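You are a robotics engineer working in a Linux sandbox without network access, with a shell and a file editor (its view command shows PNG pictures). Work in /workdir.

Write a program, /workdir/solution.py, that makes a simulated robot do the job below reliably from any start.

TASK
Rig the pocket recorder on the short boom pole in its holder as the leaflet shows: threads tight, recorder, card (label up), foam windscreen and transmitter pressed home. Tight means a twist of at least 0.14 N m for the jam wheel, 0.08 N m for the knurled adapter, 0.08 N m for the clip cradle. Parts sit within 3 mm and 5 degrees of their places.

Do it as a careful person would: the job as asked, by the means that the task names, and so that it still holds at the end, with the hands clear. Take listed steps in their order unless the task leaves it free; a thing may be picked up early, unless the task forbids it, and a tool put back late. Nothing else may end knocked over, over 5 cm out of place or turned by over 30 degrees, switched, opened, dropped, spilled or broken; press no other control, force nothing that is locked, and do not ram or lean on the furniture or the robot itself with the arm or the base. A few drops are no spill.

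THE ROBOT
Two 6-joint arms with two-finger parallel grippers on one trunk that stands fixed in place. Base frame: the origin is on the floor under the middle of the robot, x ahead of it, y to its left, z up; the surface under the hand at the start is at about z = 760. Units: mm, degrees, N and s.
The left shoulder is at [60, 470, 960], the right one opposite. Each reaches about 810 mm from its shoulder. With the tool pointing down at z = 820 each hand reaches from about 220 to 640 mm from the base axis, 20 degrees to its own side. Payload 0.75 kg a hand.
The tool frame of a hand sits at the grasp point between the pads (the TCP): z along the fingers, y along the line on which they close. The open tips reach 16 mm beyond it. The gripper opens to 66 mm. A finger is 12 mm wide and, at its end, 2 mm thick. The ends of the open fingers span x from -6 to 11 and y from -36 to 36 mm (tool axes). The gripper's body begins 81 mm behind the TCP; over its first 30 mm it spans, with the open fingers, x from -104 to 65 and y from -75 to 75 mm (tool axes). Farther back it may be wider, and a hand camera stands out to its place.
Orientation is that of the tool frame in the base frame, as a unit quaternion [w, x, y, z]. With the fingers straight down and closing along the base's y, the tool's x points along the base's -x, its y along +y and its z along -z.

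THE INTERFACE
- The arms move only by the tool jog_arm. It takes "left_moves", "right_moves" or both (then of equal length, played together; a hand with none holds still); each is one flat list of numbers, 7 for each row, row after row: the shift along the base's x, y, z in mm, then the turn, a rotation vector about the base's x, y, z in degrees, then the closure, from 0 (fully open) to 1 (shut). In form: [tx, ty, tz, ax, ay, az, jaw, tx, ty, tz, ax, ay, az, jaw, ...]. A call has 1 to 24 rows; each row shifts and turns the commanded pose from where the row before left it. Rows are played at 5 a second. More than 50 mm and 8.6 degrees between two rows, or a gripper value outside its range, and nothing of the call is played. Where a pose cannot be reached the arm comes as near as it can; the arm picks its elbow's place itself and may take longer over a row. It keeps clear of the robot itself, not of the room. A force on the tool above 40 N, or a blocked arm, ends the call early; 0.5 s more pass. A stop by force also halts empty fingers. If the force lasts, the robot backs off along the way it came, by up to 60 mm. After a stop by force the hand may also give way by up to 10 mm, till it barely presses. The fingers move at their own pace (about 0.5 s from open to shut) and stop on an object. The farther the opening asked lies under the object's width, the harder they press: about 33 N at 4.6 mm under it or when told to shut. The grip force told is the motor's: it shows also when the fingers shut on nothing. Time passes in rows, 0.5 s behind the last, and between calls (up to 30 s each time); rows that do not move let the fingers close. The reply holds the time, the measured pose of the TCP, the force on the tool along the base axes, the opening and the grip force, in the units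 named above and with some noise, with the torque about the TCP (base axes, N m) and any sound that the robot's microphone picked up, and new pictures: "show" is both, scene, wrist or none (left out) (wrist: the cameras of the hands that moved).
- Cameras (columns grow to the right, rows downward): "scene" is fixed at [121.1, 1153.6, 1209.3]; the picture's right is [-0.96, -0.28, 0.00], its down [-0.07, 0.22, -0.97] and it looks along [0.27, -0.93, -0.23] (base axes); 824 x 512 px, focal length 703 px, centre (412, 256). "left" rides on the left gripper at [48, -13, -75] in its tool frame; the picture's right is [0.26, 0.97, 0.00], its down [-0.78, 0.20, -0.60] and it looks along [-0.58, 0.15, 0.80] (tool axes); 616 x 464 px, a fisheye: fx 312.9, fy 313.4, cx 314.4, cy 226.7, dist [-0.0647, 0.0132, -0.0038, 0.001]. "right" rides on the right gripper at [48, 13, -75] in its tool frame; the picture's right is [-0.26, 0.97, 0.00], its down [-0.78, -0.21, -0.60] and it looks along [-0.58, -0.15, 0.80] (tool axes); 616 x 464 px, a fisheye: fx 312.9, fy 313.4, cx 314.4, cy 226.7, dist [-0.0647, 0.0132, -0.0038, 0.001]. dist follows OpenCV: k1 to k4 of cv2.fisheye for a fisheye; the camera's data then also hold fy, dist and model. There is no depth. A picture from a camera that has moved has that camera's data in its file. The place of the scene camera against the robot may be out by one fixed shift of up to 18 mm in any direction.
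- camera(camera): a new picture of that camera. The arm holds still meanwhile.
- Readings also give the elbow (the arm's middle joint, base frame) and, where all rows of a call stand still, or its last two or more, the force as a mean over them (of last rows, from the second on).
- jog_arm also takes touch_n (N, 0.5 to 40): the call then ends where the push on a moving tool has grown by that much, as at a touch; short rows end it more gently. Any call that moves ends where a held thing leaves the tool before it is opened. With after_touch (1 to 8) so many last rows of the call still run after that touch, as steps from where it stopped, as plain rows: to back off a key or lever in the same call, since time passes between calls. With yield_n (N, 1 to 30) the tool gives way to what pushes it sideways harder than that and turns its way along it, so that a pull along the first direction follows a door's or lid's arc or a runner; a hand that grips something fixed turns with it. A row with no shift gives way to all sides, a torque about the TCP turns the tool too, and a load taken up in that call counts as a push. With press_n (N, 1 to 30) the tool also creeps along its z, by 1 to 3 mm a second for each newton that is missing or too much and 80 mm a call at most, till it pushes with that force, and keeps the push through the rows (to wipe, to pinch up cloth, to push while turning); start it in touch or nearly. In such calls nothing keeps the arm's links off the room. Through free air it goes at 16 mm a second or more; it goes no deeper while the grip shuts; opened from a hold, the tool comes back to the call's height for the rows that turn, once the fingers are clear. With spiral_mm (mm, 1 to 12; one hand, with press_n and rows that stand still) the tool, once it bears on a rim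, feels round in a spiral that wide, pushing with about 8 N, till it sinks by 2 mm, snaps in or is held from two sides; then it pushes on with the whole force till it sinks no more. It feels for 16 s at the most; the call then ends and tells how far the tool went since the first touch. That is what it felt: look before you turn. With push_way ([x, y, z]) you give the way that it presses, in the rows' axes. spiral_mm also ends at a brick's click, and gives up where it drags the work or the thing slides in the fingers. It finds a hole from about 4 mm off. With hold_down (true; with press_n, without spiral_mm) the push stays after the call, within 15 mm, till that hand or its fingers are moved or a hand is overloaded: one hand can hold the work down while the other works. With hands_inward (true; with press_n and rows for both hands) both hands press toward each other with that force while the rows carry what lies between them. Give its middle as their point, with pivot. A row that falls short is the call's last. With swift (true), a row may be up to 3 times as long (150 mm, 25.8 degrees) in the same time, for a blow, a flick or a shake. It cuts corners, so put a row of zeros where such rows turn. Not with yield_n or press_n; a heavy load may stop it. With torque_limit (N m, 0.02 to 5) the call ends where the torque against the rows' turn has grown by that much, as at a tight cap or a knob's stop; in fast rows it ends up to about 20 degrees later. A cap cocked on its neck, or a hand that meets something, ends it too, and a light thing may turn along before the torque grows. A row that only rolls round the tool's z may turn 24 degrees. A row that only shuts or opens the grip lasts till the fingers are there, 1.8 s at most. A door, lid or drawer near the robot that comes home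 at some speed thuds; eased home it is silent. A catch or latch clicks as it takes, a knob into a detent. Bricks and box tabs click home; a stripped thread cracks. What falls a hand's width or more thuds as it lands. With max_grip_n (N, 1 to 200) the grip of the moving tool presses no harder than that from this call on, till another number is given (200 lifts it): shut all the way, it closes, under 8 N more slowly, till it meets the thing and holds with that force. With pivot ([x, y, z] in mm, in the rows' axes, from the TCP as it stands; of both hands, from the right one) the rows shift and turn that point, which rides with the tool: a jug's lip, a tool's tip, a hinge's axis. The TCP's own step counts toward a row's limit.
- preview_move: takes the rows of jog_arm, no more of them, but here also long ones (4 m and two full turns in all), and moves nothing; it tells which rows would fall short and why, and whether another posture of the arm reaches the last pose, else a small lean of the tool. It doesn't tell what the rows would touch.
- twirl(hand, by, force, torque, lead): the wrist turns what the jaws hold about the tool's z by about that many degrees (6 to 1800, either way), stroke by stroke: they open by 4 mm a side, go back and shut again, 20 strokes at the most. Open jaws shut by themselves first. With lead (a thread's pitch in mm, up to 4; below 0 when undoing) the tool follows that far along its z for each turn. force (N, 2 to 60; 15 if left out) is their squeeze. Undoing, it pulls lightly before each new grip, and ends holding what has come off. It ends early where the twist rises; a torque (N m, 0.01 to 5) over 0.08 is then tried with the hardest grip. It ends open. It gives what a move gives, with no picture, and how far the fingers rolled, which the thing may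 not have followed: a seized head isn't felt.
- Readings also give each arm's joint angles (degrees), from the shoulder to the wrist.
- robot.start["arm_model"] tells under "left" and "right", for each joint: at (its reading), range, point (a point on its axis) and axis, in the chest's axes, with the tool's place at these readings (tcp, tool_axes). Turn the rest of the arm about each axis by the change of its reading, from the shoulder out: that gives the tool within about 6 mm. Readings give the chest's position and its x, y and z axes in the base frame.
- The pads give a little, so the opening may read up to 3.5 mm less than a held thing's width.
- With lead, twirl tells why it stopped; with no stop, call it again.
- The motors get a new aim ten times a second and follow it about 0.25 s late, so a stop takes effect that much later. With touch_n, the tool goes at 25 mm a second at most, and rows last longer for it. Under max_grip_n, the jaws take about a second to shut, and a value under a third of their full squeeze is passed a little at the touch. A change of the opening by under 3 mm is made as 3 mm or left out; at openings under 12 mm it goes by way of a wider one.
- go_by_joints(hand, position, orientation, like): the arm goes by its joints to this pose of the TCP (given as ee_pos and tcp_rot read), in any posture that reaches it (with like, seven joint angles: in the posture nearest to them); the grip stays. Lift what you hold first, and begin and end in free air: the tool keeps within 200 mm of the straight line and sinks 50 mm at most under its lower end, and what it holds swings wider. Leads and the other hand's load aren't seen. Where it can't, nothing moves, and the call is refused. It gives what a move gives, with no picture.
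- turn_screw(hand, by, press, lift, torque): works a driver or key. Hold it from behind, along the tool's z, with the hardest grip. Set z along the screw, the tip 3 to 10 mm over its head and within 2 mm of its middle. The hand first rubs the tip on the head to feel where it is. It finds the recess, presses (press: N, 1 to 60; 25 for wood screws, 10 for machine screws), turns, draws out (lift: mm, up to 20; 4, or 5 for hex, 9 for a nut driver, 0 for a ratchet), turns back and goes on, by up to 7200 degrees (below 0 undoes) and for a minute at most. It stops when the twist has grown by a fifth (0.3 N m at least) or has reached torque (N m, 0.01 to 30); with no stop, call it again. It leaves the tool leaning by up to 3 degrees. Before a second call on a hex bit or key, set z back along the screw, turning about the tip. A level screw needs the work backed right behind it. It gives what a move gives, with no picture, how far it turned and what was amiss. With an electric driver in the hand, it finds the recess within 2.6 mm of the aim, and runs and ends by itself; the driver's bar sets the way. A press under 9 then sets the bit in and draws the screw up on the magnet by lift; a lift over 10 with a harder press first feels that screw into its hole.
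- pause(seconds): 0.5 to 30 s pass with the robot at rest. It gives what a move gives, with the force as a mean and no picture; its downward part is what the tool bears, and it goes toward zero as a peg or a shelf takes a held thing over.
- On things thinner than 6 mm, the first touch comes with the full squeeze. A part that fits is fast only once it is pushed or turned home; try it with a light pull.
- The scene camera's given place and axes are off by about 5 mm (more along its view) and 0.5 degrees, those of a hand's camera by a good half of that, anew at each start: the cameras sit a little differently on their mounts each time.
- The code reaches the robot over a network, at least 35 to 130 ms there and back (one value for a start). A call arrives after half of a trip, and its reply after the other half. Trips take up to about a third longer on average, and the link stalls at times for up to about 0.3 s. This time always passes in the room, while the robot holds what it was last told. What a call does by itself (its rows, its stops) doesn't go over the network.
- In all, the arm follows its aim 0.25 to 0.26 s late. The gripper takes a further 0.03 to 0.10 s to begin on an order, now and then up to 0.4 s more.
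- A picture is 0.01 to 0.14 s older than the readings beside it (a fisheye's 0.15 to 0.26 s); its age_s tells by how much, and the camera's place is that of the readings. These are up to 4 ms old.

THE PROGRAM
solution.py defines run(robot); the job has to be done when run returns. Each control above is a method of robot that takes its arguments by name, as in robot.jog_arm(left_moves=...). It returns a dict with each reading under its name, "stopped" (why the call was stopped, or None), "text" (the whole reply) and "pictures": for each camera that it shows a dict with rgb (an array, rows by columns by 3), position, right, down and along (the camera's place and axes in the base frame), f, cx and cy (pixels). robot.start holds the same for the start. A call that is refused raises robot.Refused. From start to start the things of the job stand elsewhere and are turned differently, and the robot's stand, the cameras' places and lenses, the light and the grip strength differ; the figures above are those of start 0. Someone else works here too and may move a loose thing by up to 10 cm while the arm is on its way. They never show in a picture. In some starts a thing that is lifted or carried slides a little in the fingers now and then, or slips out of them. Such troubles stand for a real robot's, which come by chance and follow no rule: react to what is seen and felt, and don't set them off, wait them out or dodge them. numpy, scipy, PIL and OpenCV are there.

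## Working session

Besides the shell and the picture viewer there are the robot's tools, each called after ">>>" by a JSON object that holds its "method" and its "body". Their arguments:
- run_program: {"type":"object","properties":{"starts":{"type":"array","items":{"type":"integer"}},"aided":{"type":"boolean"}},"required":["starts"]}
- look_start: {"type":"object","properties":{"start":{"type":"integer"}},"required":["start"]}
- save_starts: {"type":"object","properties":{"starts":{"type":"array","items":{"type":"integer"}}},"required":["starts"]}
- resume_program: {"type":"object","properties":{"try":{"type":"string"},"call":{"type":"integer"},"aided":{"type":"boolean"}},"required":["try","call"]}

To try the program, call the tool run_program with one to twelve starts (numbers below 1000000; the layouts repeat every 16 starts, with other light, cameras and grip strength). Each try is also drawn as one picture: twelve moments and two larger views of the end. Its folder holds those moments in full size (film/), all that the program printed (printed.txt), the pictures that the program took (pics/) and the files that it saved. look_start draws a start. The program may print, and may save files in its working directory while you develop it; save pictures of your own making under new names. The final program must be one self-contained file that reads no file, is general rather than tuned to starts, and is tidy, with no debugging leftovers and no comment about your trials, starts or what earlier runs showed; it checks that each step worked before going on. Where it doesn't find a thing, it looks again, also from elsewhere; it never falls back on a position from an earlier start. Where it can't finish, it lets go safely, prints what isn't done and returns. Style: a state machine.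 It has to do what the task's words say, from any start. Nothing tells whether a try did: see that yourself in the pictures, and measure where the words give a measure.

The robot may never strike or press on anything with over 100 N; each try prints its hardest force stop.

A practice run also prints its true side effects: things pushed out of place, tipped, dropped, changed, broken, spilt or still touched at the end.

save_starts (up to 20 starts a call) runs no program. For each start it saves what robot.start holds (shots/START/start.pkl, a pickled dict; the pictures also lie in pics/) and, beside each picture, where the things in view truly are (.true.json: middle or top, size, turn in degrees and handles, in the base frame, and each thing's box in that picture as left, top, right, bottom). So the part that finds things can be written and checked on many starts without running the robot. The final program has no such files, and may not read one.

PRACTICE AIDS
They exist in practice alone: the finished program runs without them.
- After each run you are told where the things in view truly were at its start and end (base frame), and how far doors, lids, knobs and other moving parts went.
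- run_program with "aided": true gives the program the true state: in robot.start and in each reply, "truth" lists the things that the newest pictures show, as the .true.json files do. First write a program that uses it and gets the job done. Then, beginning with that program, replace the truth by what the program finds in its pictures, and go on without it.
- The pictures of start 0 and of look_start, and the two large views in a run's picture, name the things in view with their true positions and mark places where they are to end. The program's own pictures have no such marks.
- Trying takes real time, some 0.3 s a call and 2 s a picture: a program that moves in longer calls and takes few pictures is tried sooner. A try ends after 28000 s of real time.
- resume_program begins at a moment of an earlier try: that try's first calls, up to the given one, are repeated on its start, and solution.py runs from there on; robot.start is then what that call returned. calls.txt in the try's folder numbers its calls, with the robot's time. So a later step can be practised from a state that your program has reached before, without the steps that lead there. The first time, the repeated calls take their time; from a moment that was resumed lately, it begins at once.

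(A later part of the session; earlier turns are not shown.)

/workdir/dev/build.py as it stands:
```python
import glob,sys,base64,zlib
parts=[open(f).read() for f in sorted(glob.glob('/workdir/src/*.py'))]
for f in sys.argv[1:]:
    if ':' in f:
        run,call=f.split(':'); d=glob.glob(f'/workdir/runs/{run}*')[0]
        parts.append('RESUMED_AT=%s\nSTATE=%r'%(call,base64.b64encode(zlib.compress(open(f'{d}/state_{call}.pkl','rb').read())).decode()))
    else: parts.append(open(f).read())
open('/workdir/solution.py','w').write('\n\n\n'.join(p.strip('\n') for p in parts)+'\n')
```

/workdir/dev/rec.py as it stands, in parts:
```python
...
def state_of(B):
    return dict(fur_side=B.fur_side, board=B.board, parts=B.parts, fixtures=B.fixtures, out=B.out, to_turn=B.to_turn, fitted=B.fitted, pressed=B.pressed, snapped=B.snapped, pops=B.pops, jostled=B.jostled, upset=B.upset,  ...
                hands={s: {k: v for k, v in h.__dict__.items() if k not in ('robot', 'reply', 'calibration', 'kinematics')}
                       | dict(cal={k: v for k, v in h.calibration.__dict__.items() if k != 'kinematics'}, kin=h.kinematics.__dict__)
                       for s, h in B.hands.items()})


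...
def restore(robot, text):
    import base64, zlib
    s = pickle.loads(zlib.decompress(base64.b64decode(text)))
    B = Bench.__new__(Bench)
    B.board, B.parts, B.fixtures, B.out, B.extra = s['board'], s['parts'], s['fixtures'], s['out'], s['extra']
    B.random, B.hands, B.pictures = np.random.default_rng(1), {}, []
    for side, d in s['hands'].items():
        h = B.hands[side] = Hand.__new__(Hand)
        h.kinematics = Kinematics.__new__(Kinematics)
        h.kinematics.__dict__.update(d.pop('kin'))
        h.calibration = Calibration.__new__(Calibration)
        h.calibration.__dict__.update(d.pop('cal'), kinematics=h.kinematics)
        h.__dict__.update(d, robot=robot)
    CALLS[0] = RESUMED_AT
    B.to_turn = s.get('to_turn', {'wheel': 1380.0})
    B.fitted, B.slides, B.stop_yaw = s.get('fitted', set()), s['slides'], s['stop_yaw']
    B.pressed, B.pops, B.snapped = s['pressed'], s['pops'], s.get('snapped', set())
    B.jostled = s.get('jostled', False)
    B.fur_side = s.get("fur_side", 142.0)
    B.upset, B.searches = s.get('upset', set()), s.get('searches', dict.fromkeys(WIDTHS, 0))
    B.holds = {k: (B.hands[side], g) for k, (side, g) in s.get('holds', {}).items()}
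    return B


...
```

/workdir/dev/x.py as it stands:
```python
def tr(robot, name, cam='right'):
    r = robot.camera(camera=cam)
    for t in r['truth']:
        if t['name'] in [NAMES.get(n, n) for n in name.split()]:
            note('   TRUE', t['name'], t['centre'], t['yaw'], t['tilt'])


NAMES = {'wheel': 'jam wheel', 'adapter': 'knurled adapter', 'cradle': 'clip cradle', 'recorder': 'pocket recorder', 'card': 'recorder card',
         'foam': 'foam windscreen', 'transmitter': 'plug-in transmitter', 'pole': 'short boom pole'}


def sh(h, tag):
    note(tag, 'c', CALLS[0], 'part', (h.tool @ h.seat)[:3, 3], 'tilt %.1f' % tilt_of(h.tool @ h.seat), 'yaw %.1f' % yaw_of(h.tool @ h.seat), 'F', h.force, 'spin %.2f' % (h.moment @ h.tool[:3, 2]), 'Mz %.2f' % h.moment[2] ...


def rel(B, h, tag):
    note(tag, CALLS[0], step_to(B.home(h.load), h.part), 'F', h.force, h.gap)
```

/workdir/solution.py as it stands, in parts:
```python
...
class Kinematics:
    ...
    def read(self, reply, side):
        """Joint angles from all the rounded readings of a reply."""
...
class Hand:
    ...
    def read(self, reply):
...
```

```bash
cd /workdir/src; cat 85_pressing.py
```

```text
# ----------------------------------------------------------------------------------------------------------------------
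# The push fits
# ----------------------------------------------------------------------------------------------------------------------
class Port:
    """Where a part sits on its host, how far it goes in along its -z, the push that starts it, and the hardest push
    that the host stands without being held."""

    def __init__(self, host, home, depth, touch, force):
        self.host, self.home, self.depth, self.touch, self.force = host, home, depth, touch, force


PORTS = {"recorder": Port("cradle", pose((0.0, 9.8, CRADLE_FLOOR + 1.2)), 17.8, 2.0, 28.0),
         "card": Port("recorder", pose(SLOT - 23.5 * EX, np.column_stack([EY, EZ, EX])), 23.5, 1.5, 7.0),
         "foam": Port("recorder", pose((0.0, 56.0, 15.0), np.column_stack([-EX, EZ, EY])), 25.0, 2.5, 11.0),
         "transmitter": Port("recorder", pose(JACK + (0.0, 13.8, 0.8), np.column_stack([EX, EZ, -EY])), 13.8, 3.0, 5.0)}
# What is tried each time that a part stands at the rim of its port: a share of the starting push, and circles to rub in.
FEELING = ((0.0, ()), (0.3, ()), (1.0, ()), (1.0, (1.2,)), (1.0, (1.2, 2.4)), (1.4, (1.2,)), (1.4, ()))
FINGER_ENDS = corners((-0.8, 8.8), (-1.8, 1.8), (14.8,))


class Rigger(Screwer):
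    def __init__(self, robot):
        super().__init__(robot)
        self.fitted, self.snapped, self.pressed = set(), set(), set()
        self.pops, self.jostled = 0, False

    def heard(self, sound):
        return sum(hand.sounds.count(sound) for hand in self.hands.values())

    def home(self, name):
        return self.parts[PORTS[name].host] @ PORTS[name].home

    def aimed(self, hand, out, offset=(0.0, 0.0)):
        """The tool frame that holds the load so far out of its home."""
        return self.home(hand.load) @ pose((*offset, out)) @ inverse(hand.seat)

    def standing(self, name, frame):
        """How far a part stands out of its home, and how far beside the way there."""
        place = (inverse(self.home(name)) @ frame)[:3, 3]
        return place[2], norm(place[:2])

    def guided(self, hand):
        """A narrow port decides where the load runs; steering against that would only jam it."""
        return (inverse(self.home(hand.load)) @ hand.part)[:2, 3] * (0.7 if hand.load in ("card", "transmitter") else 0.0)

    def sight(self, hand, carried=False):
        """Look at the load, and in the same picture at the recorder if that is where the load goes.
        False if the recorder is not made out."""
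        picture, name = self.inspect(hand, carried), hand.load
        if name == "recorder":
            return True
        seen = picture.tool @ inverse(hand.tool)
        covers = self.covers("recorder", "holder", "stud") + [(SHAPES[name], picture.tool @ hand.seat)]
        fit = Fit([picture], SHAPES["recorder"], seen @ self.parts["recorder"], loose(1.2, 0.2), (8, 6, 4, 3, 2, 2), covers)
        note('sight', step_to(seen @ self.parts["recorder"], fit.frame), round(fit.quality, 2), round(fit.seen, 2))
        if fit.quality < 0.4 or fit.seen < (0.3 if name == "foam" else 0.08):
            return False
        self.parts["recorder"] = inverse(seen) @ fit.frame
        return True

    def feel_in(self, hand, offset, doubt):
        """Move the load on toward its port, and feel round for the mouth where it meets the rim. True once it is in."""
        name, port, point, way = hand.load, PORTS[hand.load], hand.seat[:3, 3], -self.home(hand.load)[:3, 2]
        stands, out = 0, self.standing(name, hand.part)[0]
        while stands < len(FEELING):
            share, circles = FEELING[stands]
            force = share * port.touch * (out < port.depth + doubt)
            if out > port.depth - 2.0:
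                hand.plunge(self.aimed(hand, min(out - 1.0, port.depth - 0.5), offset), point, way, circles, force)
            else:
                hand.push(self.aimed(hand, 0.0, self.guided(hand)), point, way, force, min(port.depth - out, 3.5))
            rel(self, hand, 'enter %g %g' % (force, len(circles)))
            before, (out, beside) = out, self.standing(name, hand.part)
            stands += before - out < 0.6
            if out < port.depth - 4.0:
                self.inspect(hand)
                out, beside = self.standing(name, hand.part)
                if out < port.depth - 3.0:
                    return beside < 4.0
                stands += 1
        return False

    def enter(self, hand):
        """Bring the load into the mouth of its port. A miss may turn the rig, so it has to be seen before another try."""
        depth, way = PORTS[hand.load].depth, -self.home(hand.load)[:3, 2]
        self.travel(hand, hand.calibration.joints(self.aimed(hand, depth + 22.0)))
        self.sight(hand, carried=True)
        for attempt in range(4):
            offset = self.random.normal(0.0, 0.4 * attempt, 2)
            hand.slide(self.aimed(hand, depth + 12.0), 4.0)
            if not self.sight(hand) and attempt > 0:
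                break
            hand.settle(self.aimed(hand, depth + 7.0), hand.seat[:3, 3], way, across=0.6, tries=4)
            self.sight(hand)
            hand.settle(self.aimed(hand, depth + 3.5, offset), hand.seat[:3, 3], way, across=0.4, tries=4)
            rel(self, hand, 'near')
            if self.feel_in(hand, offset, 3.0 + 1.5 * attempt):
                return
            self.jostled = True
            hand.relax()
            hand.slide(shifted(hand.tool, (self.standing(hand.load, hand.part)[0] - depth - 12.0) * way), 4.0, free=False)
        raise Trouble("the %s did not go into its place" % hand.load)

    def insert(self, name):
        """Fetch a part and start it in its port."""
        if self.jostled:
            self.free_hands()
            (self.measure_recorder if "recorder" in self.fitted else self.tighten_cradle)()
            self.jostled = False
        if name != "recorder":
            self.keep_tight(False)
        if name not in self.fitted:
            self.snapped.discard(name)
            self.pressed.discard(name)
            way = [self.home(name) @ pose(out * EZ) for out in (PORTS[name].depth + 22.0, PORTS[name].depth, 0.0)]
            self.enter(self.fetch(name, np.array([way]), (PORTS[name].host, "cradle"))[0])

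    def line_up(self, hand):
        """Lower the recorder to the cradle's floor so that it misses the lip at the tail."""
        for _ in range(4):
            hand.settle(self.aimed(hand, 5.0), hand.seat[:3, 3], across=0.6)
            for _ in range(2):
                hand.plunge(self.aimed(hand, 1.0), hand.seat[:3, 3], -EZ)
                rel(self, hand, 'lined')
            if abs((inverse(self.home("recorder")) @ hand.part)[1, 3]) < 1.0:
                break

    def press(self, hand, name, goal, point):
        """Push a point of the tool on toward its place, harder where it stands, till the part snaps, leaves its way
        or stands the hardest push."""
        port, way = PORTS[name], -self.home(name)[:3, 2]
        force, snaps, miss = 0.5 * port.touch, self.heard("snap"), hand.miss(goal, point)[:3]
        while force <= port.force and miss @ way > -4.0 and norm(np.cross(miss, way)) < 5.0 and self.heard("snap") == snaps:
            hand.push(goal, point, way, force, np.clip(miss @ way, 1.0, 3.0))
            before, miss = miss, hand.miss(goal, point)[:3]
            note('press %g' % force, CALLS[0], round(miss @ way, 1), miss - (miss @ way) * way, 'F', hand.force, hand.gap)
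            force += max(1.0, port.force / 10.0) * ((before - miss) @ way < 0.7)

    def touch(self, hand, name, way):
        """Set the shut finger tips on the outer end of a fitted part. Gives their place and the point that touches.
        The card's thin end is met only with level fingers, best with their width upright."""
        azimuth, lean, spin = corners(np.arange(0, 360, 15), np.arange(30, 91, 10), np.arange(0, 360, 45)).T
        turns, thin = tool_turns(azimuth, lean, spin), name == "card"
        turns = turns[(turns[:, :, 2] @ way > 0.55) & (np.abs(turns[:, 2, :2]).max(axis=1) >= 0.99 * thin)]
        leads = np.exp(way @ turns @ FINGER_ENDS.T)
        tips = leads @ FINGER_ENDS / leads.sum(axis=1, keepdims=True)

        def tools():
            end = apply(self.parts[name], solid_points(name)[:, 2].max() * EZ)
            return pose(end - (turns @ tips[..., None])[..., 0], turns)

        steps = np.stack([shifted(tools(), -back * way) for back in (30.0, -5.0)], axis=1)
        ease = self.ease(hand, steps, 0.0, self.boxes(name)) + 1.5 * turns[:, :, 2] @ way + thin * np.abs(turns[:, 2, 0])
        best = ease.argmax()
        if not np.isfinite(ease[best]):
            raise Trouble("the %s hand does not reach the %s" % (hand.side, name))
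        note('touch', hand.side, turns[best][:, 2], turns[best][:, 0], ease[best])
        self.out.add(hand.side)
        self.go(hand, hand.calibration.joints(steps[best, 0]), 0.0)
        self.refit(name, [hand.look()], 1.5, 2.0)
        goal, tip = tools()[best], tips[best]
        hand.slide(shifted(goal, -8.0 * way), 5.0)
        hand.settle(shifted(goal, -4.0 * way), tip, way, across=1.0, angle=3.0)
        for _ in range(2):
            hand.plunge(goal, tip, way, force=1.0)
            note('touched', hand.miss(goal, tip), hand.force)
        return goal, tip

    def press_card(self, hand):
        """Push on the card's end with the shut finger tips, which leaves it free to run straight."""
        way = -self.home("card")[:3, 2]
        self.make_way(hand)
        goal, tip = self.touch(hand, "card", way)
        self.press(hand, "card", shifted(goal, self.standing("card", self.parts["card"])[0] * way), tip)
        hand.relax()
        hand.slide(shifted(hand.tool, -30.0 * way))

    def press_between(self):
        """Push the transmitter with the left finger tips while the right ones hold the rig against that at its nose."""
        left, right, way = self.hands["left"], self.hands["right"], -self.home("transmitter")[:3, 2]
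        snaps = self.heard("snap")
        self.make_way(right)
        nose, tail = self.touch(right, "foam", -way), self.touch(left, "transmitter", way)
        hardest, force = min(24.0, left.strongest(tail[1], way), right.strongest(nose[1], way) + 4.0), 2.0
        while force < hardest and self.heard("snap") == snaps and not (left.stopped or right.stopped):
            force = min(force + 2.5, hardest)
            right.push(*nose, -way, force - 4.0, 1.0)
            left.push(*tail, way, force, 1.0)
            note('between', CALLS[0], round(force, 1), right.miss(*nose)[:3], right.force, left.miss(*tail)[:3], left.force)
            if max(norm(right.miss(*nose)[:3]), norm(left.miss(*tail)[:3])) > 14.0:
                break
        for force in np.arange(force - 7.0, 0.0, -5.0):
            for hand, contact, sense in ((left, tail, 1.0), (right, nose, -1.0)):
                hand.push(*contact, sense * way, force, 0.0)
        left.relax()
        right.relax()
        left.slide(shifted(left.tool, -30.0 * way))
        right.slide(shifted(right.tool, 30.0 * way))

    def measure_recorder(self):
        """Look at the recorder in its cradle and at the stud below it, and take the cradle's turn from it."""
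        frame, pictures, self.jostled = self.parts["recorder"], [], False
        for _ in range(2):
            pictures = self.views(apply(frame, middle_of("recorder")), 160.0, 2, pictures, elevation=50.0,
                                  without=("cradle", *PORTS))
            covers = [(SHAPES[name], frame @ PORTS[name].home) for name in self.fitted - {"recorder"}]
            fit = self.fit_near(pictures, SHAPES["recorder"], frame, loose((2.0, 2.0, 3.0), (1.5, 1.5, 4.0)), covers)
            if fit.quality > 0.25:
                for name in self.fitted - {"recorder"}:
                    self.parts[name] = fit.frame @ inverse(frame) @ self.parts[name]
                self.parts["recorder"] = fit.frame
                self.parts["cradle"] = self.on_stud(THREADS["cradle"].home, yaw_of(fit.frame))
                stack = self.fit_stack(pictures, ("wheel", "adapter"), self.covers("holder", "stud", "wheel", "adapter"))
                if stack.quality > 0.3:
                    self.move_stud(stack.frame[:3, 3])
                note('recorder', step_to(self.home("recorder"), fit.frame), round(yaw_of(fit.frame), 1), round(fit.quality, 2), 'stack', stack.frame[:2, 3], round(stack.quality, 2))
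                return
        self.fitted.discard("recorder")
        self.pressed.discard("recorder")
        raise Lost("the recorder was not seen in the cradle")

    def measure_fit(self, name):
        """Look at a part in its port, and tell how far it is from its home."""
        self.measure_recorder()
        if name == "recorder":
            out, beside = self.standing(name, self.parts[name])
            return max(out, 0.4 * beside)
        home, pictures = self.home(name), []
        for _ in range(2):
            pictures = self.views(apply(home, 30.0 * EZ if name == "card" else middle_of(name)), 150.0, 2, pictures,
                                  elevation=50.0, without=("cradle", "recorder", name))
            fit = max((Fit(pictures, SHAPES[name], home @ pose(out * EZ), loose((1.5, 1.5, 3.0), 1.5),
                           (14, 10, 7, 5, 3, 2, 2), [(SHAPES["recorder"], self.parts["recorder"])])
                       for out in np.arange(-2.0, PORTS[name].depth, 3.0)), key=lambda fit: fit.support)
            note('fit', name, step_to(self.home(name), fit.frame), round(fit.quality, 2))
            if fit.quality > 0.25:
                self.parts[name] = fit.frame
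                return self.standing(name, fit.frame)[0]
        self.fitted.discard(name)
        raise Lost("the %s was not seen in its place" % name)

    def is_home(self, name, pressed_twice):
        """A part is home if it has snapped and looks so; without the snap only after two pushes, and if it is very near."""
        out = self.measure_fit(name)
        return out < 2.5 if name in self.snapped else pressed_twice and abs(out) < 1.0

    def press_home(self, name):
        """Press a started part home and see that it is there. One that was let go is taken anew or pushed on its end."""
        if name in self.pressed:
            return
        (hand, grip), again = self.holds[name], name in self.fitted
        if hand.load != name:
            self.free_hands()
        snaps, thuds = self.heard("snap"), self.heard("thud")
        if hand.load or not self.is_home(name, False):
            if not hand.load and name in ("recorder", "foam"):
                self.fitted.discard(name)
                self.take(hand, name, grip, WIDTHS[name])
            if hand.load:
                if name == "recorder":
                    self.line_up(hand)
                self.press(hand, name, self.aimed(hand, 0.0, self.guided(hand)), hand.seat[:3, 3])
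                self.release(hand)
            elif name == "card":
                self.press_card(hand)
            self.fitted.add(name)
            if name == "transmitter" and (self.heard("snap"), self.heard("thud")) == (snaps, thuds):
                self.press_between()
            if self.heard("snap") > snaps:
                self.snapped.add(name)
            if not self.is_home(name, again):
                raise Lost("the %s is not home" % name)
        self.pressed.add(name)
        if name == "recorder":
            self.pops = self.heard("pop")

    def keep_tight(self, always):
        """A push on one part may have undone the recorder's clip or the cradle's thread: see to that."""
        out, beside = self.standing("recorder", self.parts["recorder"])
        if "recorder" not in self.pressed or self.heard("pop") > self.pops or out > 2.5 or beside > 5.0:
            self.pressed.discard("recorder")
            self.snapped.discard("recorder")
            raise Lost("the recorder has come loose")
        if always or self.cradle_to_turn() > 2.0:
            self.crank(("cradle", *self.fitted))
            self.measure_recorder()
            if self.cradle_to_turn() > 4.0:
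                raise Trouble("the cradle is not at its stop")
```

```bash
cd /workdir/dev; sed -i "s/searches=B.searches, slides=B.slides,/searches=B.searches, slides=B.slides, doubts=B.doubts,/; s/^    B.upset, B.searches = s.get/    B.doubts = s.get('doubts', dict.fromkeys(WIDTHS, 0))\n    B.upset, B.searches = s.get/" rec.py; grep -n doubts rec.py | cut -c1-120; cp -r ../src src_058; python build.py rec.py x.py; python -c "import ast;ast.parse(open('/workdir/solution.py').read())"
```

```text
105:    return dict(fur_side=B.fur_side, board=B.board, parts=B.parts, fixtures=B.fixtures, out=B.out, to_turn=B.to_turn
135:    B.doubts = s.get('doubts', dict.fromkeys(WIDTHS, 0))
```

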